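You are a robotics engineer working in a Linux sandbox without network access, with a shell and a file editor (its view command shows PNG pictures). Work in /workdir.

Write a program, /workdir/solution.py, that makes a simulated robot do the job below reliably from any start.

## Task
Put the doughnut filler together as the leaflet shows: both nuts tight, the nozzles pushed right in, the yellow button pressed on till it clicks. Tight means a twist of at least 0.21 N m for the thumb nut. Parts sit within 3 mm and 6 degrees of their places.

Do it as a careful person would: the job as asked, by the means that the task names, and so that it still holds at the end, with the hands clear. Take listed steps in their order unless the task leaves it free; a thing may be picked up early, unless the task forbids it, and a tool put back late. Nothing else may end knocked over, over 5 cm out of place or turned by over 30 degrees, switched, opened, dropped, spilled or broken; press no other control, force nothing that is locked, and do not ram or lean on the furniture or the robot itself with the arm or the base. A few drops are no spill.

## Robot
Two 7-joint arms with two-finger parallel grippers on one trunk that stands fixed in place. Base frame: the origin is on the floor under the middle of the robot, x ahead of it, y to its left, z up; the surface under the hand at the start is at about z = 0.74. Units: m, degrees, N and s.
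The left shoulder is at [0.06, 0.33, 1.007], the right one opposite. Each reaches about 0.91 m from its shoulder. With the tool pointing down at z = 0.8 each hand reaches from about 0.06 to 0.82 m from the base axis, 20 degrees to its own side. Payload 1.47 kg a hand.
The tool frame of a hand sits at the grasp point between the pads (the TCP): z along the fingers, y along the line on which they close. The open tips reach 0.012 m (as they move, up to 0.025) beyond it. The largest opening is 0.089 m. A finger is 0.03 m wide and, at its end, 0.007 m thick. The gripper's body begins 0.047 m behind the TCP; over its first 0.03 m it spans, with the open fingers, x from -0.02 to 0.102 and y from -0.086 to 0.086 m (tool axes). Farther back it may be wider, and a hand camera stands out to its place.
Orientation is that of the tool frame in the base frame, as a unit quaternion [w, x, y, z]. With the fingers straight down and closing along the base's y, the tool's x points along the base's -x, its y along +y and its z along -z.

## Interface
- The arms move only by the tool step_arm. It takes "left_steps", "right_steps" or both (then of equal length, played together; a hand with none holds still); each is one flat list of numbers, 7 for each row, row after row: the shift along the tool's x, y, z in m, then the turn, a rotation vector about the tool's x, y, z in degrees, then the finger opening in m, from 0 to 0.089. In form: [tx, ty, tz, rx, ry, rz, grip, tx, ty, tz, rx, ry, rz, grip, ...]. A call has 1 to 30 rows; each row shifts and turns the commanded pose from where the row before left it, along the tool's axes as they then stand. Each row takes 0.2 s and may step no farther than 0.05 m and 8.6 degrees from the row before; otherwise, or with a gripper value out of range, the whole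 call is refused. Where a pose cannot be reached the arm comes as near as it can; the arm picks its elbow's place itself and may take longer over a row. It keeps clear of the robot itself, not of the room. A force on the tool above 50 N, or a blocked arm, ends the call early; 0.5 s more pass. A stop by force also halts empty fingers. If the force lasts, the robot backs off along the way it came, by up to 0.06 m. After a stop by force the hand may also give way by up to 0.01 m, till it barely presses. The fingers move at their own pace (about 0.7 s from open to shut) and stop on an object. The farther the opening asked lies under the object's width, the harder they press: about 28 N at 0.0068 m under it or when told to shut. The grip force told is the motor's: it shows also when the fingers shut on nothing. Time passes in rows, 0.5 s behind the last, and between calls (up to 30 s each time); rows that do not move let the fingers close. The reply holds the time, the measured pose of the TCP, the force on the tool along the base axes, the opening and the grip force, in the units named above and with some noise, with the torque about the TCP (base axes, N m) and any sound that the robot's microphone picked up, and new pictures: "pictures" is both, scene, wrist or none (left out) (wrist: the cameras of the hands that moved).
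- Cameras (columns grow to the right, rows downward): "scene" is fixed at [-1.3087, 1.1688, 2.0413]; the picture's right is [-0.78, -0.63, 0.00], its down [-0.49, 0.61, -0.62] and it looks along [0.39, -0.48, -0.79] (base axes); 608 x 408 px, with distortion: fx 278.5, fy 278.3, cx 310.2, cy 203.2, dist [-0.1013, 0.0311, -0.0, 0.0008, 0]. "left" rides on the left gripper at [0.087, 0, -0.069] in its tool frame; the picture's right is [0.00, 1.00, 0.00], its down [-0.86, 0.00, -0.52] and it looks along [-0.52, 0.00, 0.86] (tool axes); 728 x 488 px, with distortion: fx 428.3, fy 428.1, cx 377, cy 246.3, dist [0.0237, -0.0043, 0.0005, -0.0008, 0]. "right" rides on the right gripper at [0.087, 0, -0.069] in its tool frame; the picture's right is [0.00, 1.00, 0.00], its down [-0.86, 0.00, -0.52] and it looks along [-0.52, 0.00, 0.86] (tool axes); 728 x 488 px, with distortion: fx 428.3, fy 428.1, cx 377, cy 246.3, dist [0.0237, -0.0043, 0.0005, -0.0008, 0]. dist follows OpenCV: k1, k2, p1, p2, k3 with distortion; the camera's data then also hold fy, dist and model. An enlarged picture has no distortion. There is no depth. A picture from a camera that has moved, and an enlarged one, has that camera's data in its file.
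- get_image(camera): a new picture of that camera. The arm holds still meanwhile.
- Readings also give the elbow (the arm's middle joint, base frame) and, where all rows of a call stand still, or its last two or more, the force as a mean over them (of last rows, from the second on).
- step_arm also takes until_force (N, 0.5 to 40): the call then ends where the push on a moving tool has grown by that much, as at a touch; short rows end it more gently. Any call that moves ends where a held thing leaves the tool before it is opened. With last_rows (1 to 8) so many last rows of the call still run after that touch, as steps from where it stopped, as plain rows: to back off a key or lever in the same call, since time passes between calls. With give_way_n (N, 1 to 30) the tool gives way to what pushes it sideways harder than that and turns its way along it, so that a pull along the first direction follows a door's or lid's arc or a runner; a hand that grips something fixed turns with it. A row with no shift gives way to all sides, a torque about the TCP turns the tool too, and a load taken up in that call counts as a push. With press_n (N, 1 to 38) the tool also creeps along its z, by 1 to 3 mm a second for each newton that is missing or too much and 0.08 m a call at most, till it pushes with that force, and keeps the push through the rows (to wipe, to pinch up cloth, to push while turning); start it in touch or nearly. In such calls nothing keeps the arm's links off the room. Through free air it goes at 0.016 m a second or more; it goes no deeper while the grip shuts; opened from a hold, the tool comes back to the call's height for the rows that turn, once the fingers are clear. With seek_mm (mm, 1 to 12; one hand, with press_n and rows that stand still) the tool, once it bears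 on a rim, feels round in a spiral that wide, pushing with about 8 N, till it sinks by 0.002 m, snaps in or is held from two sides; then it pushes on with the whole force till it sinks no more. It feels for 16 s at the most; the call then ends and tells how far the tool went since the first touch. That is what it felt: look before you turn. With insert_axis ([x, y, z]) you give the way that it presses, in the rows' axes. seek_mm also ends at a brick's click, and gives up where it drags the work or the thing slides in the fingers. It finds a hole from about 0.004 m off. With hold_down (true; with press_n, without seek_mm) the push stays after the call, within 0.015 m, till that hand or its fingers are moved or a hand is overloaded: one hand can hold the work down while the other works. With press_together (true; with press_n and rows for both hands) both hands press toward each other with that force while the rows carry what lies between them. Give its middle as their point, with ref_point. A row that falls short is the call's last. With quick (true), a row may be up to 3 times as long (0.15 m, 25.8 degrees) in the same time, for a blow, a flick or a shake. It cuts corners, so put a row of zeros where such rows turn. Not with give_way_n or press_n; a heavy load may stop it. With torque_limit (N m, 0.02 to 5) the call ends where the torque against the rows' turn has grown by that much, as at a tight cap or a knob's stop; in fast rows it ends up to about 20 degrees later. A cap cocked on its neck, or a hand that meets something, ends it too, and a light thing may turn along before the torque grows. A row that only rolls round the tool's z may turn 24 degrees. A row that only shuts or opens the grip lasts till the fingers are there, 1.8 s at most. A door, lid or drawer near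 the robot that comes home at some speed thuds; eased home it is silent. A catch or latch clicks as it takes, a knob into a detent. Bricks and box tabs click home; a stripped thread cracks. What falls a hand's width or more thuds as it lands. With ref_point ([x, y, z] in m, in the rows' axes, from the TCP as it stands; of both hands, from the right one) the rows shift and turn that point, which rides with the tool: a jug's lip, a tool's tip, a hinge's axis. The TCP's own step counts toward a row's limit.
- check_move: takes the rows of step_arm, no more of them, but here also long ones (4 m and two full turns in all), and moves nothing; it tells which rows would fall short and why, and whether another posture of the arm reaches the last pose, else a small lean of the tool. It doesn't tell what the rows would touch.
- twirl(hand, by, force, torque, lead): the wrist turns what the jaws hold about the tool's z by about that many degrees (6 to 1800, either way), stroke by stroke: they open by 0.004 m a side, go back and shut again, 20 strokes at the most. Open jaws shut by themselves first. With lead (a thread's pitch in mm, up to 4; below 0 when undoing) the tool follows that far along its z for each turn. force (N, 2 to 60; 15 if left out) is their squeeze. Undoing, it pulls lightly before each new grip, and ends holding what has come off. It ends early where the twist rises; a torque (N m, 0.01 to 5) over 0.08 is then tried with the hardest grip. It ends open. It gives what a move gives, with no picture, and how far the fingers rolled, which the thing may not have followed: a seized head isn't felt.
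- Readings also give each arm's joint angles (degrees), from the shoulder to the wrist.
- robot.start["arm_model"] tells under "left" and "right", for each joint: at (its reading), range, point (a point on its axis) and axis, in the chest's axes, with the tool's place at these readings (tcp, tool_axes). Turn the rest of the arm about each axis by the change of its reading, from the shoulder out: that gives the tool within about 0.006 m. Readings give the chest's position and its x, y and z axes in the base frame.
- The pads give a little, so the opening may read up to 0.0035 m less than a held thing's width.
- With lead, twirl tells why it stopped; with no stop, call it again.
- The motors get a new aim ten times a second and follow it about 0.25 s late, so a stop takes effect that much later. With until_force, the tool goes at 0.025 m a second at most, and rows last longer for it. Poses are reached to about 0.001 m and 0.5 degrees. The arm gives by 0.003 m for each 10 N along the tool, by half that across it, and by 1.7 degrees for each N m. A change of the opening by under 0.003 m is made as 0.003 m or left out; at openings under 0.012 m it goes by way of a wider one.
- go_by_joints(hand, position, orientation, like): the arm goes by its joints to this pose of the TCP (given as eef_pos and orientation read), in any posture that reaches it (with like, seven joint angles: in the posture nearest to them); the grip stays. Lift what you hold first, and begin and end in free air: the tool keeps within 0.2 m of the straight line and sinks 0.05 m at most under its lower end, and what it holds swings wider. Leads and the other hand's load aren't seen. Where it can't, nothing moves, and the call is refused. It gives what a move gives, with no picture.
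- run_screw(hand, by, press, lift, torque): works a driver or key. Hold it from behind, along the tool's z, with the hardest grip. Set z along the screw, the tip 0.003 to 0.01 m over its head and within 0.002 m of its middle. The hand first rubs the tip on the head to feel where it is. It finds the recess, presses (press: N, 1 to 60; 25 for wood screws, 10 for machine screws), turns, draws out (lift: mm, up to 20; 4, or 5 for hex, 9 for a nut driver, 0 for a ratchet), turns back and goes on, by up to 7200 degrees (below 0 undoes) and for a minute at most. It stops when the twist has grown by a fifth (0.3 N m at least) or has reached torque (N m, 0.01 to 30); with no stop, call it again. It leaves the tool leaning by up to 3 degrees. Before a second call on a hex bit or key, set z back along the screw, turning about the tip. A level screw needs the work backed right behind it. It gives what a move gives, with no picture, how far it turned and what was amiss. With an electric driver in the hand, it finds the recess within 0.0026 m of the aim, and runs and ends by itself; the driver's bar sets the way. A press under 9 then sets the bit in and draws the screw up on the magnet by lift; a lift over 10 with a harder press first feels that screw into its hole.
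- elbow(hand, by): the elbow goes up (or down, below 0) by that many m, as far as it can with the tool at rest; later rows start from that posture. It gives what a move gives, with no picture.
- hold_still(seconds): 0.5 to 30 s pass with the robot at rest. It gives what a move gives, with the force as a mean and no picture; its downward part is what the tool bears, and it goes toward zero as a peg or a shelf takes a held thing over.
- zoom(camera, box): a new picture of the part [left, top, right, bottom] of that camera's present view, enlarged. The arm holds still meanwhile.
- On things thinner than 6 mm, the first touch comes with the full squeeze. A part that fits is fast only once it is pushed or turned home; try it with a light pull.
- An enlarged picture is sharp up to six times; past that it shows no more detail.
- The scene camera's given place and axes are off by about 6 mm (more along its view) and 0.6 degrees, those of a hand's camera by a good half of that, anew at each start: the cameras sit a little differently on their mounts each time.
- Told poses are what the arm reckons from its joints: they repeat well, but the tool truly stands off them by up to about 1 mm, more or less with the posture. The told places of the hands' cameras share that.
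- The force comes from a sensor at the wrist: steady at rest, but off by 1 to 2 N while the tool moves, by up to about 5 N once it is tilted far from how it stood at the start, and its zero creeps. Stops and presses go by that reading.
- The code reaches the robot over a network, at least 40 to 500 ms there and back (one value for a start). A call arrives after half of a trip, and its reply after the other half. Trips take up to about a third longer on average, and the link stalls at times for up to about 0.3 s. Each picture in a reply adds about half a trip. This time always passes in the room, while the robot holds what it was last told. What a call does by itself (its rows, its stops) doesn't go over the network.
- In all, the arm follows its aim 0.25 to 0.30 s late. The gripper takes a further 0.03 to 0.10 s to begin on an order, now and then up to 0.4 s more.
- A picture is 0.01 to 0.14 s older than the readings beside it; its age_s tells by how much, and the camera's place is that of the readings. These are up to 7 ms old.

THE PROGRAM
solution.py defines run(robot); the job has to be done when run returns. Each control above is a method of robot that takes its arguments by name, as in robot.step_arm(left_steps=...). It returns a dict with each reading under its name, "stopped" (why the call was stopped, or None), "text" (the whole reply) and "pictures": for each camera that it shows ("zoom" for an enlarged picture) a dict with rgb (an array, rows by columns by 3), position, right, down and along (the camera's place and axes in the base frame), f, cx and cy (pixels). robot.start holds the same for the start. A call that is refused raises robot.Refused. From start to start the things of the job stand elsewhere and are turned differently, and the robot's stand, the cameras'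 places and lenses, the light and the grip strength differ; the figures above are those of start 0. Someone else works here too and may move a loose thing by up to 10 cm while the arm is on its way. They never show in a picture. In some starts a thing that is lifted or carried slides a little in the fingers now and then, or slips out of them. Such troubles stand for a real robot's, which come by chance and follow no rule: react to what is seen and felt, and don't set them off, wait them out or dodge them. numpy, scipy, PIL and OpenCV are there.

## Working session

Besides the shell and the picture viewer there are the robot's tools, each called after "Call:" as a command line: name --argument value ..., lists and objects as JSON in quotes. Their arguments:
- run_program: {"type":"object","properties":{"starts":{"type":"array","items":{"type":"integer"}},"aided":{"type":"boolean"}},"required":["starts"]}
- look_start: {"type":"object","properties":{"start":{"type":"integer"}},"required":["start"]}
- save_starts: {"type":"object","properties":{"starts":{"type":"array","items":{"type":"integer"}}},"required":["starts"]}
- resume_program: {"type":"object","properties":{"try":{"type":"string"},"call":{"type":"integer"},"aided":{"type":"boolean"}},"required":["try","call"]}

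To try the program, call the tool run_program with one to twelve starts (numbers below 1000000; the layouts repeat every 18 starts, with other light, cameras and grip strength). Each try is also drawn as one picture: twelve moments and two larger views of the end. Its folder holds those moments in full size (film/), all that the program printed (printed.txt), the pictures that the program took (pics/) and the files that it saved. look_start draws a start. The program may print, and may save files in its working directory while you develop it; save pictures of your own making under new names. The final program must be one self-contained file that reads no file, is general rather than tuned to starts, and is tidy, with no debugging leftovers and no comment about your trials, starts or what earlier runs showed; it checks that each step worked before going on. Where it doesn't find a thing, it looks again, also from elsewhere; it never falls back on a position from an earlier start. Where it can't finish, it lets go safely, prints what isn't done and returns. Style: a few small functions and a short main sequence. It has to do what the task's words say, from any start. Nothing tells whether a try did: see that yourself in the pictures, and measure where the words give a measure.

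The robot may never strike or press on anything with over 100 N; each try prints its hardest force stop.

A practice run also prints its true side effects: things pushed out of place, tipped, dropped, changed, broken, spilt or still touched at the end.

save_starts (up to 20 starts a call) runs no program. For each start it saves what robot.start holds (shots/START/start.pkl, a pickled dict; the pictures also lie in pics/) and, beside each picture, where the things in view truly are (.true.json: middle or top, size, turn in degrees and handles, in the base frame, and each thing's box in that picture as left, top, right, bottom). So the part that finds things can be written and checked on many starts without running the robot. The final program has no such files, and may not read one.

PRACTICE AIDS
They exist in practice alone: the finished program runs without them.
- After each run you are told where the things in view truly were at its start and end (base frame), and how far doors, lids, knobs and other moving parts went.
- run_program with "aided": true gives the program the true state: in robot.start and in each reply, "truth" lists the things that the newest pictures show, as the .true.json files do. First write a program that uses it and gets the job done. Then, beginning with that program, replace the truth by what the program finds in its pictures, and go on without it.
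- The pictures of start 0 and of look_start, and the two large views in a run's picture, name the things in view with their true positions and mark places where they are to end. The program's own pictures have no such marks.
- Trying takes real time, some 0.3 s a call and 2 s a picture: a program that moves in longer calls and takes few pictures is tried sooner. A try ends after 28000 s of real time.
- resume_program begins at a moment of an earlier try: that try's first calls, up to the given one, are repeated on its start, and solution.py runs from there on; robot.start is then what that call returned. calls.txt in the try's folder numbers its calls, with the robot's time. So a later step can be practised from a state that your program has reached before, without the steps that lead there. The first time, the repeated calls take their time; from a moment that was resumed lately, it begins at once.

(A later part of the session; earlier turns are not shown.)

```bash
cd /workdir && cat src/e_survey.py src/f_plan.py
```

```text
# ---------------------------------------------------------------- the worktop

SWING_MARGIN, CARRY_MARGIN, PEG_TOP = 65, 14, 46


class Bench:
    """The two arms and what is known of the things in front of them."""

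    def __init__(self, robot):
        self.arms = [Arm(robot, "left"), Arm(robot, "right")]
        self.parts = make_parts()
        self.boards = [Body([Box(250, 330, 0, BOARD_TOP)], spacing=8) for _ in RESTS]
        self.machine = [self.parts["base"]]
        self.keep_out = [Body([Cone(85, TABLE, 85, 1100)], pose(*shoulder(arm.side)[:2])) for arm in self.arms]

    def things(self, *without):
        return [b for b in (*self.parts.values(), *self.boards) if b.pose is not None and b not in without]

    def ceiling(self, *without):
        return max(body.top() for body in self.things(*without)) if self.things() else TABLE + 150

    def above(self, T, load, hold, margin):
        """T raised till the hand and its load are this much higher than everything on the table."""
        lowest = carry(T, gripper(0).hull)[:, 2].min()
        if load:
            lowest = min(lowest, carry(T @ hold, load.hull)[:, 2].min())
        return shifted(T, [0, 0, max(0, self.ceiling(load) + margin - lowest)])

    def aloft(self, arm, T, load=None, hold=None, margin=SWING_MARGIN):
        """The pose above T, drawn in toward the shoulder as far as needed; None if out of reach."""
        T = self.above(T, load, hold, margin)
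        inward = unit((shoulder(arm.side) - T[:3, 3]) * [1, 1, 0])
        for distance in range(0, 200, 25):
            if posture(arm.side, shifted(T, inward * distance))[1] < 3:
                return shifted(T, inward * distance)
        return None

    def rise(self, arm):
        high = self.aloft(arm, arm.aim, arm.load, arm.hold)
        if high is not None and high[2, 3] > arm.aim[2, 3] + 5:
            arm.go(high, 20 if arm.load else 35)

    def park(self, arm):
        spot = pose(290, 500 * arm.side, 1110, 90 * arm.side) @ DOWN
        if arm.off(spot) > 10:
            self.rise(arm)
            arm.swing(spot)

    def swing_over(self, arm, T):
        """Brings the tool high over T by way of the free air, with the other arm out of the way."""
        self.park(self.arms[arm is self.arms[0]])
        self.rise(arm)
        high = self.aloft(arm, T, arm.load, arm.hold)
        if high is None:
            raise Setback(f"the {arm.hand} hand cannot get over that place")
        if arm.off(high) > 3:
            arm.swing(high)

    def low_way(self, arm, T):
        """Poses on the straight way to over T that keep the hand and its load just clear of what lies below."""
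        ground = relief([(body, body.pose) for body in self.things(arm.load) + self.keep_out])
        ground = np.maximum(cv2.dilate(ground, np.ones((7, 7))), TABLE + PEG_TOP) + CARRY_MARGIN
        roll = arm.side * (arm.reply[arm.hand + "_joint angles"][6] - posture(arm.side, T)[0][6])
        poses, hand = [arm.aim] + arm.path(T, 18, roll), gripper(arm.load.width)
        needs = [U[2, 3] + (ground + relief([(hand, U), (arm.load, U @ arm.hold)], -1)).max() for U in poses]
        rows = np.arange(len(poses))
        heights = np.max([need - 25 * np.maximum(abs(rows - row) - 1, 0) for row, need in enumerate(needs)], axis=0)
        heights = np.max([heights, arm.aim[2, 3] - 25 * rows, T[2, 3] - 25 * rows[::-1]], axis=0)
        return [shifted(U, (height - U[2, 3]) * UP) for U, height in zip(poses, heights)]

    def carry_over(self, arm, T):
        """Carries the load over T, slowly and low down; by the joints only where that way is out of reach."""
        self.park(self.arms[arm is self.arms[0]])
        if posture(arm.side, T)[1] < np.inf:
            poses = self.low_way(arm, T)
            if all(posture(arm.side, U)[1] < np.inf for U in poses):
                arm.go(poses[0], 15)
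                if DROP(arm, poses): return  #DEV
                arm.follow(poses[1:])
                note("  carried", np.array([U[2, 3] - TABLE for U in poses]).round()[::3], "off %.1f" % arm.off(poses[-1]), arm.reply["stopped"], np.array(arm.reply[arm.hand + "_joint angles"]))  #DEV
                if arm.off(poses[-1]) < 8:
                    return
        note("  carry by joints")  #DEV
        self.swing_over(arm, T)

    def travel(self, arm, T):
        self.swing_over(arm, T)
        arm.go(T)

    def look_at(self, arm, target, turns, height=1050):
        """Pictures of a spot with the hand turned these ways; ways out of reach are left out."""
        views = []
        for turn in turns:
            T = arm.viewpoint(np.array(target, float), turn * arm.side, max(height, self.ceiling() + 95))
            if T is not None:
                self.swing_over(arm, T)
                views.append(arm.look())
        return views


def survey(bench):
    """Finds the boards and the base, calibrates the hand cameras on them, and notes the parts' rests."""
    views, boards = {arm: [] for arm in bench.arms}, []
    for x in (540, 720):
        for arm, y in itertools.product(bench.arms, (60, 330, 600)):
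            views[arm] += bench.look_at(arm, (x, y * arm.side, TABLE), [-60], 1110)
        boards = blue_boards(sum(views.values(), []))
        if len(boards) == 2:
            break
    else:
        raise Setback("the drying boards were not found")
    for arm, board in list(zip(bench.arms, boards))[::-1]:
        views[arm] += bench.look_at(arm, board[:3, 3], (-135, -50, 50, 135))
    read_survey(bench, views)


def laden_board(bench, board, rests):
    """A board with its parts on their rests, as one body."""
    solids = list(board.solids)
    for name, rest in rests.items():
        for solid in map(copy.copy, bench.parts[name].solids):
            solid.at = rest @ solid.at
            solids.append(solid)
    return Body(solids, spacing=6)


def read_survey(bench, views):
    laden = [laden_board(bench, *pair) for pair in zip(bench.boards, RESTS)]
    roughs = blue_boards(sum(views.values(), []))
    for arm, rough in zip(bench.arms, roughs):
        places = [rough @ pose(yaw=half + turn) for half in (0, 180) for turn in (-6, -3, 0, 3, 6)]
        options = [(*scan(body, views[arm][-4:], places, 30, 10)[0], body) for body in laden if body.pose is None]
        _, place, body = max(options, key=lambda option: option[0])
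        body.pose = scan(body, views[arm][-4:], [place @ pose(yaw=turn) for turn in range(-2, 3)], 9, 3)[0][1]
        calibrate([body], views[arm])
    base, middle = bench.parts["base"], pose(*(laden[0].pose + laden[1].pose)[:3, 3] / 2)
    best = clearest(sum(views.values(), []), middle[:3, 3], 3)
    base.pose = scan(base, best, [middle @ pose(yaw=yaw) for yaw in range(0, 360, 5)], 160, 8)[0][1]
    fit([base], best)
    for arm in bench.arms:
        calibrate(laden, views[arm])
    for board, body, rests in zip(bench.boards, laden, RESTS):
        board.pose = body.pose
        for name, rest in rests.items():
            bench.parts[name].pose = body.pose @ rest
    leaflet = laden[0].pose @ pose(20, 200, roll=-25)
    bench.keep_out.append(Body([Box(600, 10, z, z + 31) for z in range(0, 310, 31)], leaflet))


def clearest(views, point, count):
    """The views that show most of the table round a point."""
    around = point + np.array([(x, y, 20) for x in range(-120, 121, 30) for y in range(-120, 121, 30)])
    return sorted(views, key=lambda view: -view.pick(view.open, view.project(around)).mean())[:count]


def lies(part, spot, tilt, step):
    """The poses in which a part can rest on a level spot with this tilt, `step` degrees apart."""
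    turns = [0] if part.ways > 2 and tilt % 180 == 0 else range(0, 360 // min(part.ways, 2 - (tilt > 0)), step)
    rest = pose(pitch=tilt)
    rest = shifted(rest, -np.r_[carry(rest, part.middle)[:2], carry(rest, part.hull)[:, 2].min()])
    return [pose(*spot, turn) @ rest for turn in turns]


def settle(part, views, others):
    """Fits a part that may lie in any way on anything; the fit counts only if the part then rests on something."""
    fit([part], views, LOOSE, others)
    quality = np.nan_to_num(fit([part], views, LOOSE / 3, others))
    return quality if part.pose[2, 3] < TABLE + 300 and abs(clearance(part, part.pose, others)) < 4 else 0


def pick_out(bench, part, views, spot):
    """Searches the pictures for a part round a spot; says whether it was found."""
    last, others = part.pose, bench.things(part, *(bench.machine if part in bench.machine else ()))
    if fit([part], views, FLAT, others) > 0.5 and clearance(part, part.pose, others) < 3:
        note("  find: still there", desc(inv(last) @ part.pose))  #DEV
        return True
    levels = {0} if part in bench.machine else {0, BOARD_TOP + 4} | {round(body.top() - TABLE) for body in bench.machine[2:3]}
    guesses, found = [], [(0, last)]
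    for tilt, level in itertools.product(part.tilts, levels):
        guesses += scan(part, views, lies(part, [*spot[:2], TABLE + level], tilt, 6 if part.radius > 60 else 15), 150, 5)[:3]
    for score, part.pose in sorted(guesses, key=lambda guess: -guess[0])[:12]:
        found.append((settle(part, views, others), part.pose))
        note("  find", part.name, [v.index for v in views], "%.2f %.2f" % (score, found[-1][0]), desc(part.pose), "%.1f" % clearance(part, part.pose, others))  #DEV
    quality, best = max(found, key=lambda item: item[0])
    part.pose = best if quality > 0.45 else last
    return quality > 0.45


def find(bench, part):
    """Looks for a part round the spot where it was last, and then all over the table."""
    last = part.pose
    spots = [part.centre()] + [carry(board.pose, np.array([x, 0, 0])) for board in bench.boards for x in (-100, 100)]
    for spot in spots + [bench.parts["base"].centre()]:
        spot[2] = TABLE + BOARD_TOP
        arm = min(bench.arms, key=lambda arm: norm(shoulder(arm.side) - spot))
        if not arm.load:
            arm.grip(WIDE)
        views = bench.look_at(arm, spot, (-90, 0, 90), 1000)
        if views and pick_out(bench, part, views, spot):
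            for rider in bench.machine[1:] if part is bench.machine[0] else ():
                rider.pose = part.pose @ inv(last) @ rider.pose
            return
    raise Setback(f"the {part.name} was not found")


# ---------------------------------------------------------------- planning

HOVER = 50.0            # how far the empty hand stands back along its fingers
Plan = collections.namedtuple("Plan", "cost arm grasp target")


def opening_for(part):
    return part.width + (8 if part.name.startswith("nozzle") else 14)


def sweeps_clear(body, hold, poses, others):
    """Whether a body that rides on the tool touches nothing on the straight ways between these poses."""
    for A, B in zip(poses, poses[1:]):
        for share in np.linspace(0, 1, 2 + int(norm((B - A)[:3, 3]) / 30)):
            if clearance(body, between(A, B, share) @ hold, others) < 0.4:
                return False
    return True


def stop_is_clear(bench, arm, part, grasp, place, away):
    """Whether the hand gets to a part at this place empty, and off with it by `away` and upward."""
    T, hold, others = place @ grasp, inv(grasp), bench.things(part) + bench.keep_out
    back, off, opened, shut = T @ pose(z=-HOVER), shifted(T, away), gripper(opening_for(part)), gripper(part.width)
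    if not (sweeps_clear(shut, np.eye(4), [T, off], others) and sweeps_clear(opened, np.eye(4), [T, back], others)):
        return False
    empty, laden = bench.aloft(arm, back), bench.aloft(arm, off, part, hold, CARRY_MARGIN)
    return (empty is not None and laden is not None and sweeps_clear(opened, np.eye(4), [back, empty], others)
            and sweeps_clear(shut, np.eye(4), [off, laden], others) and sweeps_clear(part, hold, [off, laden], others))


def best_stop(bench, arm, part, grasp, places, away):
    """The least strain with which the hand can have the part at one of these places, and the tool's pose there."""
    options = []
    for way in [way for place in places for way in part.alike(place)]:
        T = way @ grasp
        possible = T[2, 2] < 0.05 and carry(T, gripper(part.width).hull)[:, 2].min() > TABLE
        strain = posture(arm.side, T)[1] if possible else np.inf
        if strain < np.inf:
            strain = max(strain, *(posture(arm.side, U)[1] for U in (T @ pose(z=-HOVER), shifted(T, away))))
            options.append((strain + 3 * (1 + T[2, 2]), way))
    for strain, way in sorted(options, key=lambda option: option[0]):
        if strain < np.inf and stop_is_clear(bench, arm, part, grasp, way, away):
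            return strain, way @ grasp
    return np.inf, None


def plan_move(bench, part, targets, away=30 * UP, upright=False, lift=30 * UP):
    """The easiest hand and grasp to take the part to a target, coming in from `away`; None if there is none."""
    best = Plan(np.inf, None, None, None)
    for (cost, grasp), arm in itertools.product(part.grasps, bench.arms):
        if cost < best.cost and not (upright and norm(grasp[:2, 2:]) > 0.01):
            taking, source = best_stop(bench, arm, part, grasp, [part.pose], lift)
            if cost + taking < best.cost:
                giving, target = best_stop(bench, arm, part, grasp, targets, away)
                if cost + taking + giving < best.cost:
                    best = Plan(cost + taking + giving, arm, inv(part.pose) @ source, target @ inv(source) @ part.pose)
    return best if best.arm else None


def seat_of(bench, step):
    return bench.parts[step.host].pose @ step.seat


def approach_of(bench, step):
    return seat_of(bench, step)[:3, 2] * (step.travel + 20)


def misfit(bench, step):
    """How far a part is off its seat: sideways, short of it along its axis, and turned."""
    part = bench.parts[step.part]
    seat = nearest_way(part, seat_of(bench, step))
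    shift, turn = carry(inv(seat) @ part.pose, part.middle) - part.middle, turn_between(seat, part.pose)
    return norm(shift[:2]), shift[2], norm(turn[:2] if part.ways > 2 else turn)


def nearest_way(part, place):
    return min(part.alike(place), key=lambda way: norm(turn_between(way, part.pose)))


def plan_step(bench, step):
    target = seat_of(bench, step) @ pose(z=step.left)
    return plan_move(bench, bench.parts[step.part], [target], approach_of(bench, step))


def plan_hold(bench, step):
    """A hold on a part that is entered on its seat; for a nut, one that can turn it."""
    part, away = bench.parts[step.part], approach_of(bench, step)
    return plan_move(bench, part, [part.pose], away, part.name.startswith("nut"), away)


def plan_relay(bench, step):
    """A move to a free rest on a board, from where the part can be fitted or at least lies better."""
    part = bench.parts[step.part]
    start, others = part.pose, bench.things(part)
    now = np.degrees(np.arccos(np.clip(start[2, 2], -1, 1)))
    spots = [(board.pose @ rest)[:3, 3] + UP for board, rests in zip(bench.boards, RESTS)
             for rest in rests.values() if rest[2, 3] == BOARD_TOP]
    spots.sort(key=lambda spot: norm(spot - seat_of(bench, step)[:3, 3]))
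    for tilt, spot in itertools.product([tilt for tilt in part.tilts if tilt < now + 20], spots):
        places = [place for place in lies(part, spot, tilt, 45) if clearance(part, place, others) > 0.5]
        plan = plan_move(bench, part, places) if places else None
        if plan:
            part.pose = plan.target
            helps = tilt < now - 45 or plan_step(bench, step)
            part.pose = start
            if helps:
                return plan
    raise Setback(f"no hand can bring the {part.name} to its place")


def steps_out_of_reach(bench, place):
    """How many of the steps up to the nuts no hand could do with the base at this place."""
    known, count = {part: part.pose for part in bench.parts.values()}, 0
    bench.parts["base"].pose = place
    for step in STEPS[:8]:
        count += plan_step(bench, step) is None
        bench.parts[step.part].pose = seat_of(bench, step)
        count += step.part.startswith("nut") and plan_hold(bench, step) is None
    for part, old in known.items():
        part.pose = old
    return count
```

```bash
cd /workdir && cat src/g_task.py src/z_dev.py dev/r4.py dev/r2.py dev/mk.py
```

```text
# ---------------------------------------------------------------- handling

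SIDEWAYS = np.array([0, 1.5, 0, 0, 0, 1.0])     # how closing fingers shift a part, in the tool frame
SLIDING = np.array([3, 0.3, 3, 0.3, 4, 0.3])    # how it can slide between them
CLOSE = np.array([1.5, 1.5, 0.7, 0, 0, 0.5])    # how far the filler may be off its last known place
PLAY = np.array([0.7, 0.7, 0, 0, 0, 0.3])       # the play of a part on its seat
PITCH, TIGHT = 1.25, 0.3


def take(bench, part, plan):
    """Hovers over a part, makes sure of where it is, and grips it."""
    arm, expected = plan.arm, part.pose
    arm.opening = opening_for(part)
    bench.travel(arm, expected @ plan.grasp @ pose(z=-HOVER))
    turn = 4 if part.name.startswith("nut") else part.ways <= 2 or expected[2, 2] < 0.99
    view = arm.look()
    quality = fit([part], [view], FLAT * [1, 1, 1, 1, 1, turn], bench.things())
    note("pick", part.name, arm.hand, "lean %.0f" % np.degrees(np.arccos(-arm.pose[2, 2].clip(-1, 1))), "view", view.index, "q %.2f" % quality, "moved", desc(inv(expected) @ part.pose))  #DEV
    if quality < 0.2:
        part.pose = expected
        raise Setback(f"the {part.name} is not where it was")
    T = part.pose @ plan.grasp
    arm.go(T @ pose(z=-30))
    arm.feel(T, 5, 8)
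    if arm.off(T) > 3:
        note("  met", arm.reply["stopped"], desc(inv(T) @ arm.pose))  #DEV
        raise Setback(f"the fingers met something on the way to the {part.name}")
    arm.grip(part.width - 8)
    note("  gripped", arm.width, arm.reply[arm.hand + "_grasp_force"], "force", arm.force, "off", desc(inv(T) @ arm.pose))  #DEV
    if not arm.grips(part) or arm.width > part.width + 8:
        raise Setback(f"the {part.name} is not between the fingers")
    arm.load, arm.hold, arm.origin = part, inv(arm.pose) @ part.pose, None


def pick_up(bench, part, plan):
    take(bench, part, plan)
    arm = plan.arm
    view = arm.look()
    before = arm.hold  #DEV
    fit([part], [view], SIDEWAYS, frame=arm.pose, held=True)
    arm.hold, arm.origin = inv(arm.pose) @ part.pose, part.pose
    quality = fit([part], [view], SLIDING / 2, frame=arm.pose, held=True)
    arm.seen = inv(arm.pose) @ part.pose
    note("  held view", view.index, "q %.2f" % quality, "side", desc(arm.hold @ inv(before)), "seen", desc(arm.seen @ inv(arm.hold)))  #DEV
    arm.go(shifted(arm.aim, 30 * UP), 10)
    note("  lifted", arm.width, "force", arm.force)  #DEV


def release(arm):
    """Opens the fingers and draws the hand back along them."""
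    if arm.load:
        part, arm.load = arm.load, None
        arm.grip(opening_for(part))
    arm.go(arm.aim @ pose(z=-HOVER), 17)


def set_down(arm):
    """Lowers the held part till it rests on something, and lets go of it."""
    height = carry(arm.load.pose, arm.load.hull)[:, 2].min() - TABLE
    arm.feel(shifted(arm.aim, -UP * (height + 3)), 5, 5)
    release(arm)


def lay_down(bench, arm, place):
    over = shifted(place @ inv(arm.hold), 25 * UP)
    bench.carry_over(arm, over)
    arm.go(over, 15)
    set_down(arm)


def check_hold(arm, view):
    """Allows for the held part having slid in the fingers."""
    part = arm.load
    part.pose = arm.pose @ arm.seen
    unmoved = fit([part], [view], np.full(6, 0.02), frame=arm.pose, held=True)
    quality = fit([part], [view], SLIDING, frame=arm.pose, held=True)
    seen = inv(arm.pose) @ part.pose
    slid = norm(carry(seen, part.hull) - carry(arm.seen, part.hull), axis=1).max()
    note("  hold view", view.index, "q %.2f %.2f" % (unmoved, quality), "slid %.1f" % slid, desc(seen @ inv(arm.seen)))  #DEV
    if quality > unmoved + 0.15 and slid > 1.5:
        arm.hold, arm.seen = seen @ inv(arm.seen) @ arm.hold, seen
    part.pose = arm.pose @ arm.hold


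def check_machine(bench, views, others=()):
    """Corrects the filler's place by these pictures, if they show enough of it."""
    before = bench.machine[0].pose  #DEV
    sunk = TABLE - bench.machine[0].pose[2, 3]
    for body in bench.machine:
        body.pose = shifted(body.pose, sunk * UP)
    quality = fit(bench.machine, views, CLOSE, others, least=60)
    note("  machine view", [view.index for view in views], "q %.2f" % quality, "moved", desc(inv(before) @ bench.machine[0].pose)[:4])  #DEV
    if quality < 0.2:
        raise Setback("the filler is not where it was")


def line_up(bench, arm, step, way):
    """Brings the held part before its seat and looks at both; returns the tool pose that seats it."""
    def home():
        return seat_of(bench, step) @ way @ inv(arm.hold)

    bench.carry_over(arm, shifted(home(), approach_of(bench, step)))
    views = []
    for _ in range(2):
        views.append(arm.look())
        check_machine(bench, views)
        before = seat_of(bench, step)  #DEV
        if bench.parts[step.host] is not bench.machine[0]:
            quality = fit([bench.parts[step.host]], views, PLAY, bench.machine, least=30)
            note("  host q %.2f" % quality, "moved", desc(inv(before) @ seat_of(bench, step))[:4])  #DEV
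        check_hold(arm, views[-1])
        over = shifted(home(), approach_of(bench, step))
        if arm.off(over) < 5:
            break
        arm.go(over, 15)
    return home()


def press(arm, axis, force, rows=np.zeros((10, 6)), **options):
    """Pushes against the axis with this force, through these rows."""
    arm.play(rows, press_n=force, insert_axis=(-axis @ arm.pose[:3, :3]).tolist(), **options)


def waggle(arm, axis):
    """Turns a long part to and fro under a light push, for when only one of its ends has gone in."""
    turns = np.diff(np.r_[0, np.sin(np.arange(1, 17) * np.pi / 4) * np.linspace(0.5, 1.5, 16)])
    press(arm, axis, 5, [np.r_[0, 0, 0, turn * axis @ arm.pose[:3, :3]] for turn in turns])


def insert(arm, step, home, axis):
    """Slides the held part on, feeling round for the way where it catches; says whether it got there."""
    def short():
        return (arm.pose - home)[:3, 3] @ axis

    def state(what):  #DEV
        note("  " + what, bool(arm.reply["stopped"]), "short %.1f" % short(), "off", desc(inv(shifted(home, axis * short())) @ arm.pose), arm.force, arm.reply[arm.hand + "_moment"], arm.heard)  #DEV
    long = arm.load.ways <= 2
    arm.go(shifted(home, axis * (step.travel - step.left + 4)), 10)
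    for leeway in (2, 3, 4):
        arm.feel(shifted(arm.aim, -axis * (short() + 1.5)), 2.5, 5)
        state("lowered")  #DEV
        if short() > leeway:
            press(arm, axis, 6 if long else 9, np.zeros((2, 6)), seek_mm=4)
            state("sought")  #DEV
        if short() > leeway and long:
            waggle(arm, axis)
            state("waggled")  #DEV
        if arm.off(shifted(home, axis * short())) > (3.5 if long else 11):
            break
        if short() < leeway:
            return True
    return False


def place(bench, step):
    """Takes a part to its seat, if need be by way of a better rest, and enters it there."""
    part = bench.parts[step.part]
    for _ in range(3):
        plan = plan_step(bench, step)
        if plan:
            break
        plan = plan_relay(bench, step)
        note("relay to", desc(plan.target))  #DEV
        pick_up(bench, part, plan)
        lay_down(bench, plan.arm, plan.target)
        find(bench, part)
    else:
        raise Setback(f"no hand can bring the {part.name} to its place")
    arm, way, axis = plan.arm, inv(seat_of(bench, step)) @ plan.target, seat_of(bench, step)[:3, 2]
    pick_up(bench, part, plan)
    for _ in range(3):
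        home = line_up(bench, arm, step, way)
        if insert(arm, step, home, axis):
            arm.origin = None
            return arm
        arm.go(shifted(arm.aim, axis * (step.travel + 15 - (arm.pose - home)[:3, 3] @ axis)), 10)
    raise Setback(f"the {part.name} does not go on")


def hold_entered(bench, step):
    plan = plan_hold(bench, step)
    if plan is None:
        raise Setback(f"no hand can get at the {step.part}")
    take(bench, bench.parts[step.part], plan)
    return plan.arm


def screw_down(bench, step, arm):
    """Turns a nut that sits on its stud till it is tight."""
    if arm and arm.pose[2, 2] > -0.999:
        release(arm)
    if not (arm and arm.load):
        arm = hold_entered(bench, step)
    nut, arm.load, rolled = arm.load, None, 0
    start, left = arm.pose[:3, 3], np.clip(misfit(bench, step)[1], 0, step.left)
    arm.opening = opening_for(nut) - 5
    if NOTWIRL: nut.pose = shifted(nut.pose, 0 * UP); arm.grip(43); return arm  #DEV
    while rolled < 3600:
        stopped = arm.call("twirl", hand=arm.hand, by=720, force=20, torque=TIGHT, lead=PITCH)
        note("  keys", [k for k in arm.reply if not k.startswith(("left", "right"))]); arm.reply.setdefault("fingers rolled", 900)  #DEV
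        rolled += abs(arm.reply["fingers rolled"])
        note("  twirled", odd(arm), "at", arm.pose[:3, 3] - start, arm.width, arm.force)  #DEV
        arm.opening = arm.width
        if stopped:
            break
        yaw = np.degrees(np.arctan2(-arm.pose[0, 1], arm.pose[1, 1]))
        arm.go(pose(*start - UP * min(left, rolled * PITCH / 360), yaw) @ DOWN, 2)
    if "torque" not in (stopped or ""):
        raise Setback(f"the {nut.name} did not get tight ({stopped})")
    return arm


def push_in(bench, step, arm):
    """Pushes an entered nozzle right in."""
    arm = arm or hold_entered(bench, step)
    for force in (13, 18, 25):
        press(arm, seat_of(bench, step)[:3, 2], force)
        note("  pushed", force, odd(arm)[:150], np.array(misfit(bench, step)), arm.force)  #DEV
        if misfit(bench, step)[1] < 1.5:
            break
    return arm


def click_on(bench, step, arm):
    """Presses on the entered button with shut fingers till it clicks."""
    if arm:
        release(arm)
    button, plan = bench.parts[step.part], plan_hold(bench, step)
    if plan is None:
        raise Setback("no hand can get at the button")
    arm, T = plan.arm, button.pose @ plan.grasp
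    tips = carry(T, gripper(0).hull)
    T = shifted(T, [*button.centre()[:2], button.top()] - tips[tips[:, 2] < tips[:, 2].min() + 1].mean(0))
    arm.opening = 0
    bench.travel(arm, shifted(T, 25 * UP))
    arm.feel(shifted(T, -6 * UP), 2.5, 5)
    note("  touched", odd(arm)[:100], desc(inv(T) @ arm.pose), arm.force)  #DEV
    for force in (20, 30, 38, 38):
        if not any("snap" in hand.heard for hand in bench.arms):
            press(arm, UP, force)
            note("  pressed", force, odd(arm)[:100], desc(inv(T) @ arm.pose), arm.force, [k for k in arm.reply if "hear" in k])  #DEV
    if not any("snap" in hand.heard for hand in bench.arms):
        print("The button was pressed as hard as the hand can, but no click was heard.")
    arm.go(shifted(T, 10 * UP), 5)
    arm.opening = opening_for(button)
    return arm


FASTENINGS = {"nut": screw_down, "nozzle": push_in, "button": click_on}


def is_seated(bench, step, leeway):
    side, short, turn = misfit(bench, step)
    if NOTWIRL and "nut" in step.part: short -= 7.3  #DEV
    return np.hypot(side, short) < leeway and turn < 1.5 * leeway


def check_seat(bench, arm, step):
    """Looks whether the part that the hand has just left sits in its place; a doubt gets more pictures."""
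    part, views = bench.parts[step.part], [arm.look()]
    way = inv(seat_of(bench, step)) @ nearest_way(part, seat_of(bench, step))
    if NOTWIRL and "nut" in step.part: way = way @ pose(z=7.3)  #DEV
    slack = np.array([0.7, 0.7, 4, 2, 2, 15 if part.name.startswith("nut") else 0.7])
    for turns, leeway in (((), 2), ((-90, 0, 90), 2.8)):
        views += bench.look_at(arm, seat_of(bench, step)[:3, 3], turns, 1000)
        part.pose = seat_of(bench, step) @ way
        check_machine(bench, views, [part])
        part.pose = seat_of(bench, step) @ way
        quality = fit([part], views, slack, bench.machine, frame=part.pose)
        note("  placed view", [view.index for view in views], "q %.2f" % quality, "misfit", np.array(misfit(bench, step)))  #DEV
        if quality > 0.25 and is_seated(bench, step, leeway):
            part.pose = seat_of(bench, step) @ way
            fit([part], views, PLAY, bench.machine)
            return
    raise Setback(f"the {part.name} does not sit in its place")


def fit_part(bench, step):
    """Does one step of the leaflet, from wherever its part now is."""
    fasten, arm = FASTENINGS.get(step.part.split()[0]), None
    side, short, turn = misfit(bench, step)
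    if not (side < 3.5 and turn < 8 and short < step.travel - 2 if fasten else is_seated(bench, step, 2.8)):
        arm = place(bench, step)
    if fasten:
        arm = fasten(bench, step, arm)
    if arm:
        release(arm)
        check_seat(bench, arm, step)
    bench.machine.append(bench.parts[step.part])


def let_go(bench):
    """Frees both hands, whatever they were doing, and lifts them clear."""
    for arm in bench.arms:
        with contextlib.suppress(Setback):
            if arm.load and arm.origin is not None:
                lay_down(bench, arm, arm.origin)
        with contextlib.suppress(Setback):
            if arm.load and arm.origin is not None:
                set_down(arm)
        with contextlib.suppress(Setback):
            if arm.load or arm.pose[2, 3] < bench.ceiling():
                arm.load = None
                arm.grip(max(arm.opening, arm.width + 8))
                release(arm)
        with contextlib.suppress(Setback):
            bench.rise(arm)


def attempt(bench, part, action, tries=5):
    """Does something with a part; after a setback, lets go, finds things anew and tries again."""
    for count in range(tries):
        try:
            if count:
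                find(bench, part)
            return action()
        except Setback as setback:
            print(f"{part.name}: {setback}")
            note("  SETBACK", desc(part.pose))  #DEV
            let_go(bench)
            if "filler" in str(setback):
                find(bench, bench.machine[0])
    raise Setback(f"the {part.name} could not be dealt with")


def bring_base_near(bench):
    """Slides the base toward the robot by its plinth, if it stands too far off to be worked on."""
    base, front = bench.machine[0], -unit(sum(board.pose[:3, 1] for board in bench.boards))
    room = min((board.pose - base.pose)[:3, 3] @ front for board in bench.boards) + 105
    counts = {}
    for distance in np.arange(0, max(room, 1), 20):
        counts[distance] = steps_out_of_reach(bench, shifted(base.pose, front * distance))
        if counts[distance] == 0:
            break
    distance = min(counts, key=counts.get)
    note("pull", distance, "room", room, counts)  #DEV
    if distance > 0:
        start, shift = base.pose, front * min(distance + 20, room)
        plan = plan_move(bench, base, [shifted(start, shift)])
        if plan is None:
            raise Setback("no hand can pull the base nearer")
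        try:
            take(bench, base, plan)
            plan.arm.follow(plan.arm.path(shifted(plan.arm.aim, shift), 6))
            note("  pulled", plan.arm.reply["stopped"], plan.arm.force, plan.arm.width, desc(inv(shifted(start, shift)) @ base.pose))  #DEV
            release(plan.arm)
        finally:
            base.pose = shifted(start, (base.pose - start)[:3, 3] * [1, 1, 0])
        find(bench, base)


# ---- dev only
import pickle, time, traceback
np.set_printoptions(precision=2, suppress=True, linewidth=200)
LOG = []
def desc(T):
    import warnings; warnings.simplefilter('ignore')
    return np.r_[T[:3, 3], Rotation.from_matrix(T[:3, :3]).as_euler('ZYX', degrees=True)]
_look = Arm.look
def look(self):
    v = _look(self)
    pic = dict(self.reply['pictures'][self.hand]); pic['rgb'] = None
    LOG.append(dict(hand=self.hand, pic=pic, pose=self.pose, width=self.width, mount=self.mount.copy(), t=self.reply['time_s'],
                    load=self.load and self.load.name, hold=self.hold, seen=self.seen, truth=self.reply.get('truth'),
                    poses={n: p.pose for n, p in BENCH[0].parts.items()}, boards=[b.pose for b in BENCH[0].boards], machine=[p.name for p in BENCH[0].machine]))
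    v.index = len(LOG) - 1
    return v
def odd(arm):
    return ' | '.join(l for l in arm.reply['text'].splitlines() if not l.startswith(('left_', 'right_', 'chest', 'time_s')) and 'joints allow' not in l)
Arm.look = look
BENCH = []
_init = Bench.__init__
def init(self, robot): _init(self, robot); BENCH[:] = [self]
Bench.__init__ = init
def save_log(): pickle.dump(LOG, open('log.pkl', 'wb'))
def note(*a): print('[%d %.0fs]' % (CALLS[0], NOW[0]), *a, flush=True)
CALLS, NOW, CKPT = [0], [0.0], {}
class Counted:
    def __init__(s, robot): s._r = robot; s.start = robot.start; s.Refused = robot.Refused
    def __getattr__(s, n):
        f = getattr(s._r, n)
        def g(**k):
            CALLS[0] += 1
            r = f(**k); NOW[0] = r.get('time_s', NOW[0])
            if 'left_eef_pos' in r: s.last = CALLS[0]
            return r
        return g
def checkpoint(bench, name):
    CKPT[name] = dict(call=CALLS[0], poses={n: p.pose for n, p in bench.parts.items()}, boards=[b.pose for b in bench.boards],
                      machine=[p.name for p in bench.machine], arms=[(a.mount.copy(), a.opening, a.load and a.load.name, a.hold) for a in bench.arms])
    pickle.dump(CKPT, open('ckpt.pkl', 'wb')); save_log(); note('==', name, time.strftime('%H:%M:%S'), 'cpu %.0f' % time.process_time())
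def restore(bench, c):
    CALLS[0] = c['call']
    for n, T in c['poses'].items(): bench.parts[n].pose = T
    for b, T in zip(bench.boards, c['boards']): b.pose = T
    bench.machine = [bench.parts[n] for n in c['machine']]
    for a, (m, o, l, h) in zip(bench.arms, c['arms']): a.mount[:] = m; a.opening = o; a.load = l and bench.parts[l]; a.hold = h
RESUME = None
import zlib
RESUME=None; NOTWIRL=True; RNG=[None]; DROPPED=set(); FINDS=[]; PDROP=0.4
NAMES={'base':'doughnut filler base','pan':'drip pan','block':'pump block','valve':'red valve','sleeve':'green sleeve','gasket':'gasket','plate':'head plate','nut':'thumb nut','nozzle':'filling nozzle','plunger':'plunger','button':'plunger button','hopper':'custard hopper','lid':'hopper lid'}
def DROP(arm,poses):
    part=arm.load
    if part.name in DROPPED or arm.origin is None: return False
    DROPPED.add(part.name)
    if RNG[0].random()>PDROP: return False
    k=max(2,int(RNG[0].uniform(0.05,1.0)*len(poses)))
    arm.follow(poses[1:k]); arm.load=None; note('  TEST DROP',part.name,'at %d/%d'%(k,len(poses)),desc(part.pose))
    arm.grip(part.width+6)
    raise Setback(f"the {part.name} slipped out of the fingers (test)")
def truth_of(bench,part):
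    ts=[t for t in LOG[-1]['truth'] or [] if t['name']==NAMES[part.name.split()[0]]]
    twin=[p for p in bench.parts.values() if p is not part and p.name.split()[0]==part.name.split()[0]]
    if twin and len(ts)>1: ts.sort(key=lambda t:-norm(1000*np.array(t['centre'])-twin[0].centre()))
    elif twin and ts and norm(1000*np.array(ts[0]['centre'])-twin[0].centre())<8: ts=[]
    return ts[0] if ts else None
def seeded(bench,part,views,t):
    c,tilt=1000*np.array(t['centre']),t['tilt']; others=bench.things(part,*(bench.machine if part in bench.machine else ()))
    if part.name.startswith('nozzle'): Rs=[pose(yaw=a,pitch=p) for a in range(0,360,10) for p in (0,15,30,45,60,75,85,90,95,105,120,135,150,165,180)]
    elif part.ways>2: Rs=[pose(yaw=a,pitch=tilt) for a in (range(0,360,8) if 2<tilt<178 else [0])]
    elif tilt<3: Rs=[pose(yaw=t['yaw'])]
    elif tilt<45: Rs=[pose(yaw=a,pitch=tilt)@pose(yaw=t['yaw']-a) for a in range(0,360,10)]
    else: Rs=[pose(yaw=a,pitch=tilt)@pose(yaw=b) for a in range(0,360,6) for b in (0,90,180,270)]
    G=scan(part,views,[shifted(R,c-carry(R,part.middle)) for R in Rs],2,2)[:5]; found=[]
    for s,part.pose in G:
        if part.name=='base': q=fit([part],views,FLAT,others)
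        else: fit([part],views,LOOSE/3,others); q=fit([part],views,LOOSE/5,others)
        found.append((np.nan_to_num(q)-0.02*norm(part.centre()-c),q,part.pose))
    _,q,part.pose=max(found,key=lambda f:f[0])
    if tilt<2 and not part.name.startswith('nozzle'):
        R=pose(yaw=desc(part.pose)[3]); part.pose=shifted(R,np.r_[part.centre()[:2],c[2]]-carry(R,part.middle)); q=fit([part],views,FLAT,others)
    note('  SEEDED',part.name,[v.index for v in views],'q %.2f'%q,desc(part.pose),'tilt',tilt,'dc',part.centre()-c,'clear %.1f'%clearance(part,part.pose,others))
def find(bench,part):
    last=part.pose; spot=part.centre()
    for _ in range(3):
        spot[2]=TABLE+BOARD_TOP
        arm=min(bench.arms,key=lambda arm:norm(shoulder(arm.side)-spot))
        if not arm.load: arm.grip(WIDE)
        views=bench.look_at(arm,spot,(-90,0,90),1000)
        t=truth_of(bench,part)
        rec=dict(part=part.name,views=[v.index for v in views],spot=spot.copy(),last=last,truth=t,pose=None); FINDS.append(rec); pickle.dump(FINDS,open('finds.pkl','wb')); save_log()
        if t is None: note('  no truth'); spot=bench.machine[0].centre()*[0.8,1,1]; continue
        c=1000*np.array(t['centre'])
        note('  truth',part.name,c,t['yaw'],t['tilt'],'dist %.0f'%norm((c-spot)[:2]))
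        if c[2]<700: raise Setback('on the floor')
        if views and norm((c-spot)[:2])<150:
            seeded(bench,part,views,t); rec['pose']=part.pose; pickle.dump(FINDS,open('finds.pkl','wb'))
            for rider in bench.machine[1:] if part is bench.machine[0] else (): rider.pose=part.pose@inv(last)@rider.pose
            return
        spot=c+np.r_[RNG[0].uniform(-60,60,2),0]
    raise Setback(f"the {part.name} was not found")
def run(robot):
    global NOTWIRL
    seed=zlib.crc32(np.ascontiguousarray(robot.start['pictures']['left']['rgb']).tobytes()); RNG[0]=np.random.default_rng(seed)
    NOTWIRL=RNG[0].random()>0.25; note('NOTWIRL',NOTWIRL)
    bench=Bench(Counted(robot))
    try:
        if RESUME: restore(bench,RESUME)
        else:
            survey(bench)
            for a in bench.arms: note(a.hand,a.mount)
            note('base',desc(bench.parts['base'].pose))
            checkpoint(bench,'survey')
            attempt(bench,bench.machine[0],lambda: bring_base_near(bench),3)
        for step in STEPS[:UPTO]:
            part=bench.parts[step.part]
            if part in bench.machine: continue
            checkpoint(bench,step.part)
            for a in bench.arms: a.heard=''
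            try: attempt(bench,part,lambda: fit_part(bench,step),3)
            except Setback as e:
                note('GAVE UP',e)
                if step.part in('block','sleeve','plunger','hopper'): break
            if NOW[0]>1700: break
        checkpoint(bench,'end')
    except Exception as e: traceback.print_exc(); note('CRASH',e)
    finally:
        save_log()
        try:
            let_go(bench)
            bench.look_at(min(bench.arms,key=lambda a:norm(shoulder(a.side)-bench.machine[0].centre())),bench.machine[0].centre(),(-90,0,90),1000); save_log()
        except Exception: traceback.print_exc()
RESUME=None; INJECT=True; LENIENT=True
def run(robot):
    bench=Bench(Counted(robot))
    try:
        if RESUME: restore(bench,RESUME)
        else:
            survey(bench)
            for a in bench.arms: note(a.hand,a.mount)
            note('base',desc(bench.parts['base'].pose))
            checkpoint(bench,'survey')
            attempt(bench,bench.machine[0],lambda: bring_base_near(bench))
        for step in STEPS[:UPTO]:
            part=bench.parts[step.part]
            if part in bench.machine: continue
            checkpoint(bench,step.part)
            try: attempt(bench,part,lambda: fit_part(bench,step),3)
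            except Setback as e:
                note('GAVE UP',e)
                if step.part in('block','sleeve','plunger','hopper'): break
        checkpoint(bench,'end')
    except Exception as e: traceback.print_exc(); note('CRASH',e)
    finally:
        save_log()
        try:
            let_go(bench)
            bench.look_at(min(bench.arms,key=lambda a:norm(shoulder(a.side)-bench.machine[0].centre())),bench.machine[0].centre(),(-90,0,90),1000); save_log()
        except Exception: traceback.print_exc()
# usage: mk.py driver [UPTO] [run ckptname]
import sys,glob,pickle,base64,subprocess
src=''.join(open(f).read() for f in sorted(glob.glob('/workdir/src/[a-y]_*.py')))
if sys.argv[1]=='final':
    src=''.join(l for l in src.splitlines(True) if not l.rstrip().endswith('#DEV'))
else:
    src+=open('/workdir/src/z_dev.py').read()+open(f'/workdir/dev/{sys.argv[1]}.py').read()
    src+=f"\nUPTO={sys.argv[2] if len(sys.argv)>2 else 99}\n"
    if len(sys.argv)>3:
        c=pickle.load(open(glob.glob(f'/workdir/runs/{sys.argv[3]}*/ckpt.pkl')[0],'rb'))[sys.argv[4]]
        src+=f"import base64\nRESUME=pickle.loads(base64.b64decode({base64.b64encode(pickle.dumps(c))!r}))\n"
        print('resume at call',c['call'])
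open('/workdir/solution.py','w').write(src)
subprocess.run(['python3','-c','import solution'],cwd='/workdir')
```

```bash
cd /workdir && cat dev/t.py dev/y1.py dev/lay.py dev/x4.py dev/mock.py dev/ed.py dev/pr.sh; ls runs | tail -30; nproc; free -g
```

```text
import pickle,time,json,glob,sys,warnings
warnings.simplefilter('ignore')
for f in sorted(glob.glob('/workdir/src/[a-y]_*.py')): exec(open(f).read())
def note(*a): print(*a)
np.set_printoptions(precision=2,suppress=True,linewidth=200)
def desc(T): return np.r_[T[:3,3],Rotation.from_matrix(T[:3,:3]).as_euler('ZYX',degrees=True)]
def overlay(view,bodies,sc=2,crop=False,masked=True,others=None):
    im=cv2.resize(view.rgb[:,:,::-1],None,fx=sc,fy=sc,interpolation=cv2.INTER_CUBIC); U=[]
    cs,_=cv2.findContours(cv2.resize(view.open,None,fx=sc,fy=sc,interpolation=cv2.INTER_NEAREST),cv2.RETR_LIST,cv2.CHAIN_APPROX_SIMPLE); cv2.drawContours(im,cs,-1,(255,0,255),1)
    for b in bodies:
        P,m,E=view.probe(b,others or bodies,not masked); miss=np.where(E[:,np.abs(OFFSETS)<0.9].max(1,initial=0)>0.3,0,9)
        for u,d in zip(view.project(P)*sc+(sc-1)/2,miss):
            cv2.circle(im,tuple(int(a) for a in np.round(u)),1 if sc<4 else 2,(0,255,0) if abs(d)<0.9 else (0,0,255),-1); U.append(u)
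    if crop and U:
        U=np.array(U); a=np.maximum(U.min(0)-15*sc,0).astype(int); b=(U.max(0)+15*sc).astype(int); im=im[a[1]:b[1],a[0]:b[0]]
    return im[::-1,::-1]
def tile(ims,cols,W=880,H=590,out='/workdir/dev/a.png'):
    o=[]
    for im in ims:
        k=min(W/im.shape[1],H/im.shape[0]); im=cv2.resize(im,(int(im.shape[1]*k),int(im.shape[0]*k)),interpolation=cv2.INTER_AREA); c=np.zeros((H,W,3),np.uint8); c[:im.shape[0],:im.shape[1]]=im; o.append(c)
    while len(o)%cols: o.append(o[0]*0)
    cv2.imwrite(out,np.vstack([np.hstack(o[i:i+cols]) for i in range(0,len(o),cols)]))
PARTS=make_parts()
def mkview(e,mount=None):
    pic=dict(e['pic']); pic['rgb']=cv2.imread(e['file'])[:,:,::-1] if pic['rgb'] is None else cv2.imdecode(pic['rgb'],1)
    bl=[carry(e['pose']@s.at,s.edges(4.0)[:,:3]) for s in gripper_solids(e['width'])[:8]]
    if e['load']: bl.append(carry(e['pose']@e['hold'],PARTS[e['load']].hull))
    return View(pic,e['mount'].copy() if mount is None else mount,bl)
def loadlog(run):
    d=glob.glob(f'/workdir/runs/{run}/')[0]; L=pickle.load(open(d+'log.pkl','rb'))
    for e,f in zip(L,sorted([f for f in glob.glob(d+'pics/*.png') if '/000_' not in f],key=lambda f:int(f.split('/')[-1].split('_')[0]))): e['file']=f
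    return L
class FakeRobot:
    start=pickle.load(open('/workdir/shots/0/start.pkl','rb'))
def replay_survey(run):
    L=loadlog(run); bench=Bench(FakeRobot); A={a.hand:a for a in bench.arms}
    V={a:[mkview(e,a.mount) for e in L if e['boards'][0] is None and e['hand']==a.hand] for a in bench.arms}
    read_survey(bench,V)
    return L,bench,V
def scene_of(e):
    B=[]
    for n,T in e['poses'].items():
        if T is not None: PARTS[n].pose=T; B.append(PARTS[n])
    return B
def show(run,idx,cols=3,W=660,H=443,names=None,sc=2,crop=False,nxt=1):
    L=loadlog(run); ims=[]
    for i in idx:
        e=L[i]; v=mkview(e); later=L[min(i+nxt,len(L)-1)]
        B=scene_of(later)
        if e['load']: PARTS[e['load']].pose=e['pose']@(later['hold'] if later['load']==e['load'] else e['hold'])
        im=overlay(v,[b for b in B if names is None or b.name in names],sc,crop,others=B).copy()
        cv2.putText(im,str(i),(10,50),0,1.6,(0,255,255),3); ims.append(im)
    tile(ims,cols,W,H)
def show2(run,items,cols=3,W=620,H=520,sc=4,nxt=1):
    """items: (index, names); held parts are drawn unmasked"""
    L=loadlog(run); ims=[]
    for i,names in items:
        e=L[i]; v=mkview(e); later=L[min(i+nxt,len(L)-1)]; B=scene_of(later if nxt else e)
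        held=e['load'] in names
        if e['load']: PARTS[e['load']].pose=e['pose']@e['hold']
        im=overlay(v,[b for b in B if b.name in names],sc,True,masked=not held,others=B).copy()
        k=min(W/im.shape[1],H/im.shape[0]); cv2.putText(im,str(i),(10,int(30/k)),0,1/k,(0,255,255),int(2/k)+1); ims.append(im)
    tile(ims,cols,W,H)
exec(open('/workdir/dev/t.py').read())
NAMES={'base':'doughnut filler base','pan':'drip pan','block':'pump block','valve':'red valve','sleeve':'green sleeve','gasket':'gasket','plate':'head plate','nut':'thumb nut','nozzle':'filling nozzle','plunger':'plunger','button':'plunger button','hopper':'custard hopper','lid':'hopper lid'}
RUNS=['018_start%d'%s for s in (20,21,22,23,24,25,26,27,28,30,32,34)]
def truth_near(e,name,c):
    ts=[t for t in e['truth'] or [] if t['name']==NAMES[name.split()[0]]]
    return min(ts,key=lambda t:norm(1000*np.array(t['centre'])-c)) if ts else None
if __name__=='__main__':
  rows=collections.defaultdict(list)
  for r in RUNS:
    L=loadlog(r)
    for i,e in enumerate(L):
        if e['load'] and e['seen'] is not None:
            p=PARTS[e['load']]; T=e['pose']@e['hold']; c=carry(T,p.middle); t=truth_near(e,p.name,c)
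            if t is None: continue
            d=(1000*np.array(t['centre'])-c)@e['pose'][:3,:3]
            first=L[i-1]['load']!=e['load']
            if p.name=='hopper': print(r,i,first,d,'tilt',t['tilt'],'believed %.1f'%np.degrees(np.arccos(T[2,2].clip(-1,1))),'w',round(e['width'],1),desc(inv(e['hold'])))
            if not first: rows[p.name.split()[0]].append(np.r_[d,t['tilt']])
  for k,v in rows.items(): v=np.array(v); print(k,len(v),'mean',np.median(v,0),'sd',v.std(0),'max',np.abs(v).max(0))
exec(open('/workdir/dev/t.py').read())
def layout(s):
    th={}
    for f in glob.glob(f'/workdir/shots/{s}/pics/*.true.json'):
        for t in json.load(open(f))['things']: th[t['name']]=t
    bench=Bench(FakeRobot)
    def P(n): t=th[n]; return pose(t['centre'][0]*1000,t['centre'][1]*1000,t['foot_top_z'][0]*1000,t['yaw'])
    bench.parts['base'].pose=P('doughnut filler base')
    bench.boards[0].pose=P('pump block')@inv(RESTS[0]['block'])
    for n,k in (('drip pan','pan'),('hopper lid','lid'),('plunger button','button')):
        if n in th: bench.boards[1].pose=P(n)@inv(RESTS[1][k]); break
    for b,r in zip(bench.boards,RESTS):
        for n,T in r.items(): bench.parts[n].pose=b.pose@T
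    bench.keep_out.append(Body([Box(600, 10, z, z + 31) for z in range(0, 310, 31)], bench.boards[0].pose @ pose(20, 200, roll=-25)))
    return bench,th
def lean(T): return round(np.degrees(np.arccos(np.clip(-T[2,2],-1,1))))
def plans(bench):
    out=[]; keep={n:p.pose for n,p in bench.parts.items()}
    for st in STEPS:
        part=bench.parts[st.part]; p=plan_step(bench,st)
        out.append(f"{st.part[:4]}{st.part[-1] if st.part[-1] in '12' else ''}:"+(f"{p.arm.hand[0]}{lean(part.pose@p.grasp)}/{lean(p.target@p.grasp)}({p.cost:.1f})" if p else 'NONE'))
        part.pose=seat_of(bench,st)
    for n,T in keep.items(): bench.parts[n].pose=T
    return ' '.join(out)
if __name__=='__main__':
  print({n:len(p.grasps) for n,p in PARTS.items()})
  for s in map(int,sys.argv[1:]):
    bench,th=layout(s); t=time.time()
    print(s,desc(bench.parts['base'].pose)[[0,1,3]].round(),plans(bench),round(time.time()-t),flush=True)
exec(open('/workdir/dev/lay.py').read().split("if __name__")[0])
def from_ckpt(run,name):
    c=pickle.load(open(f'/workdir/runs/{run}/ckpt.pkl','rb'))[name]
    bench=Bench(FakeRobot)
    for n,T in c['poses'].items(): bench.parts[n].pose=T
    for b,T in zip(bench.boards,c['boards']): b.pose=T
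    bench.machine=[bench.parts[n] for n in c['machine']]
    bench.keep_out.append(Body([Box(600, 10, z, z + 31) for z in range(0, 310, 31)], bench.boards[0].pose @ pose(20, 200, roll=-25)))
    return bench
if __name__=='__main__':
  for bench in (from_ckpt('017_start4','nozzle 2'),layout(4)[0]):
    part=bench.parts['nozzle 2']; print(desc(part.pose),desc(bench.boards[0].pose))
    for cost,g in part.grasps:
        s,T=best_stop(bench,bench.arms[0],part,g,[part.pose],30*UP)
        if T is not None: print('%.1f %.1f'%(cost,s),desc(g),lean(T),desc(T))
    try: t=time.time(); p=plan_relay(bench,STEPS[9]); print(p.cost,desc(p.target),time.time()-t)
    except Setback as e: print(e)
# kinematic dry run: python3 dev/mock.py layout...
exec(open('/workdir/dev/lay.py').read().split("if __name__")[0])
import traceback
NOTWIRL=False; VERB='-v' in sys.argv
def DROP(arm,poses): return False
def odd(arm): return ''
def note(*a):
    if VERB or str(a[0]).startswith(('  carry by','relay','pull','  SETB')): print(*a)
class Dummy: index=0
def fit(*a,**k): return 0.8
def find(bench,part): note('find',part.name)
class Mock:
    class Refused(Exception): pass
    def __init__(s,bench):
        s.b=bench; s.T={a.hand:a.pose for a in bench.arms}; s.w={a.hand:89. for a in bench.arms}; s.t=0; s.q={h:list(FakeRobot.start[h+'_joint angles']) for h in s.T}; s.calls=0
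    def reply(s,stopped=None,text=''):
        s.calls+=1; s.t+=0.7
        r=dict(stopped=stopped,text=text,time_s=s.t); r['fingers rolled']=900
        for h,T in s.T.items():
            q,_=posture(1 if h=='left' else -1,T)
            if q is not None: s.q[h]=list(q)
            r.update({h+'_eef_pos':T[:3,3]/1000,h+'_orientation':np.roll(Rotation.from_matrix(T[:3,:3]).as_quat(),1),h+'_width':s.w[h]/1000,h+'_ft_force':[0,0,0],h+'_moment':[0,0,0],h+'_grasp_force':0,h+'_joint angles':s.q[h]})
        return r
    def step_arm(s,left_steps=None,right_steps=None,pictures=None,**o):
        h='left' if left_steps else 'right'; rows=np.reshape(left_steps or right_steps,(-1,7)); assert 1<=len(rows)<=30
        for r in rows:
            assert norm(r[:3])<=0.05 and (norm(r[3:6])<=8.6 or (norm(r[3:5])<1e-6 and abs(r[5])<24)),r
            s.T[h]=s.T[h]@twisted(np.r_[r[:3]*1000,r[3:6]]); s.t+=0.2
        p=min(s.b.parts.values(),key=lambda p:p.distance(s.T[h][None,:3,3]+s.T[h][None,:3,2]*(fingertip(p.width)-3))[0])
        a=s.b.arms[h=='right']; p=a.load or p
        s.w[h]=max(rows[-1,6]*1000,p.width if (a.load or p.distance(s.T[h][None,:3,3]+s.T[h][None,:3,2]*(fingertip(p.width)-3))[0]<30) else 0)
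        return s.reply(text='heard: snap' if o.get('press_n',0)>=20 else '')
    def go_by_joints(s,hand,position,orientation,like):
        T=pose(*1000*np.array(position)); T[:3,:3]=Rotation.from_quat(np.roll(orientation,-1)).as_matrix(); s.T[hand]=T; s.t+=4; return s.reply()
    def twirl(s,hand,**k): s.t+=150; s.w[hand]=42; return s.reply('the twist at the wrist rose to the torque asked for')
Arm.look=lambda s:(s.play(np.zeros((1,6)),s.aim),Dummy())[1]
if __name__=='__main__':
  for n in [int(a) for a in sys.argv[1:] if a[0]!='-']:
    bench,th=layout(n); m=Mock(bench); t=time.time()
    for a in bench.arms: a.robot=m
    try:
        attempt(bench,bench.machine[0],lambda: bring_base_near(bench),2)
        for st in STEPS: attempt(bench,bench.parts[st.part],lambda: fit_part(bench,st),2)
        let_go(bench)
    except Exception: traceback.print_exc()
    print('layout',n,'sim %.0f calls %d cpu %.0f'%(m.t,m.calls,time.time()-t),flush=True)
def sub(f,a,b):
    f='/workdir/src/'+f if '/' not in f else f
    s=open(f).read(); assert s.count(a)==1,(f,a,s.count(a)); open(f,'w').write(s.replace(a,b))
def cut(f,a,b,new):
    f='/workdir/src/'+f
    s=open(f).read(); i=s.index(a); j=s.index(b,i) if b else len(s); open(f,'w').write(s[:i]+new+s[j:])
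#!/bin/bash
# short form of a run's prints
grep -vE '^(left|right|chest)[_ ]|^time_s' /workdir/runs/$1*/printed.txt | sed -E 's/; the commanded pose[^s]*(still|as far along as the tool got|is now the measured one)?//; s/the force on the tool changed by as much as was asked/FORCE/; s/ now lies on the row.s line, as far along as the tool got//' | cut -c1-${2:-220}
016_start0
016_start1
016_start10
016_start11
016_start13
016_start14
016_start5
016_start9
017_start10
017_start11
017_start13
017_start14
017_start4
017_start5
017_start8
017_start9
018_start20
018_start21
018_start22
018_start23
018_start24
018_start25
018_start26
018_start27
018_start28
018_start30
018_start32
018_start34
019_start13
020_start13
2
               total        used        free      shared  buff/cache   available
Mem:               3           0           3           0           0           3
Swap:              0           0           0
```

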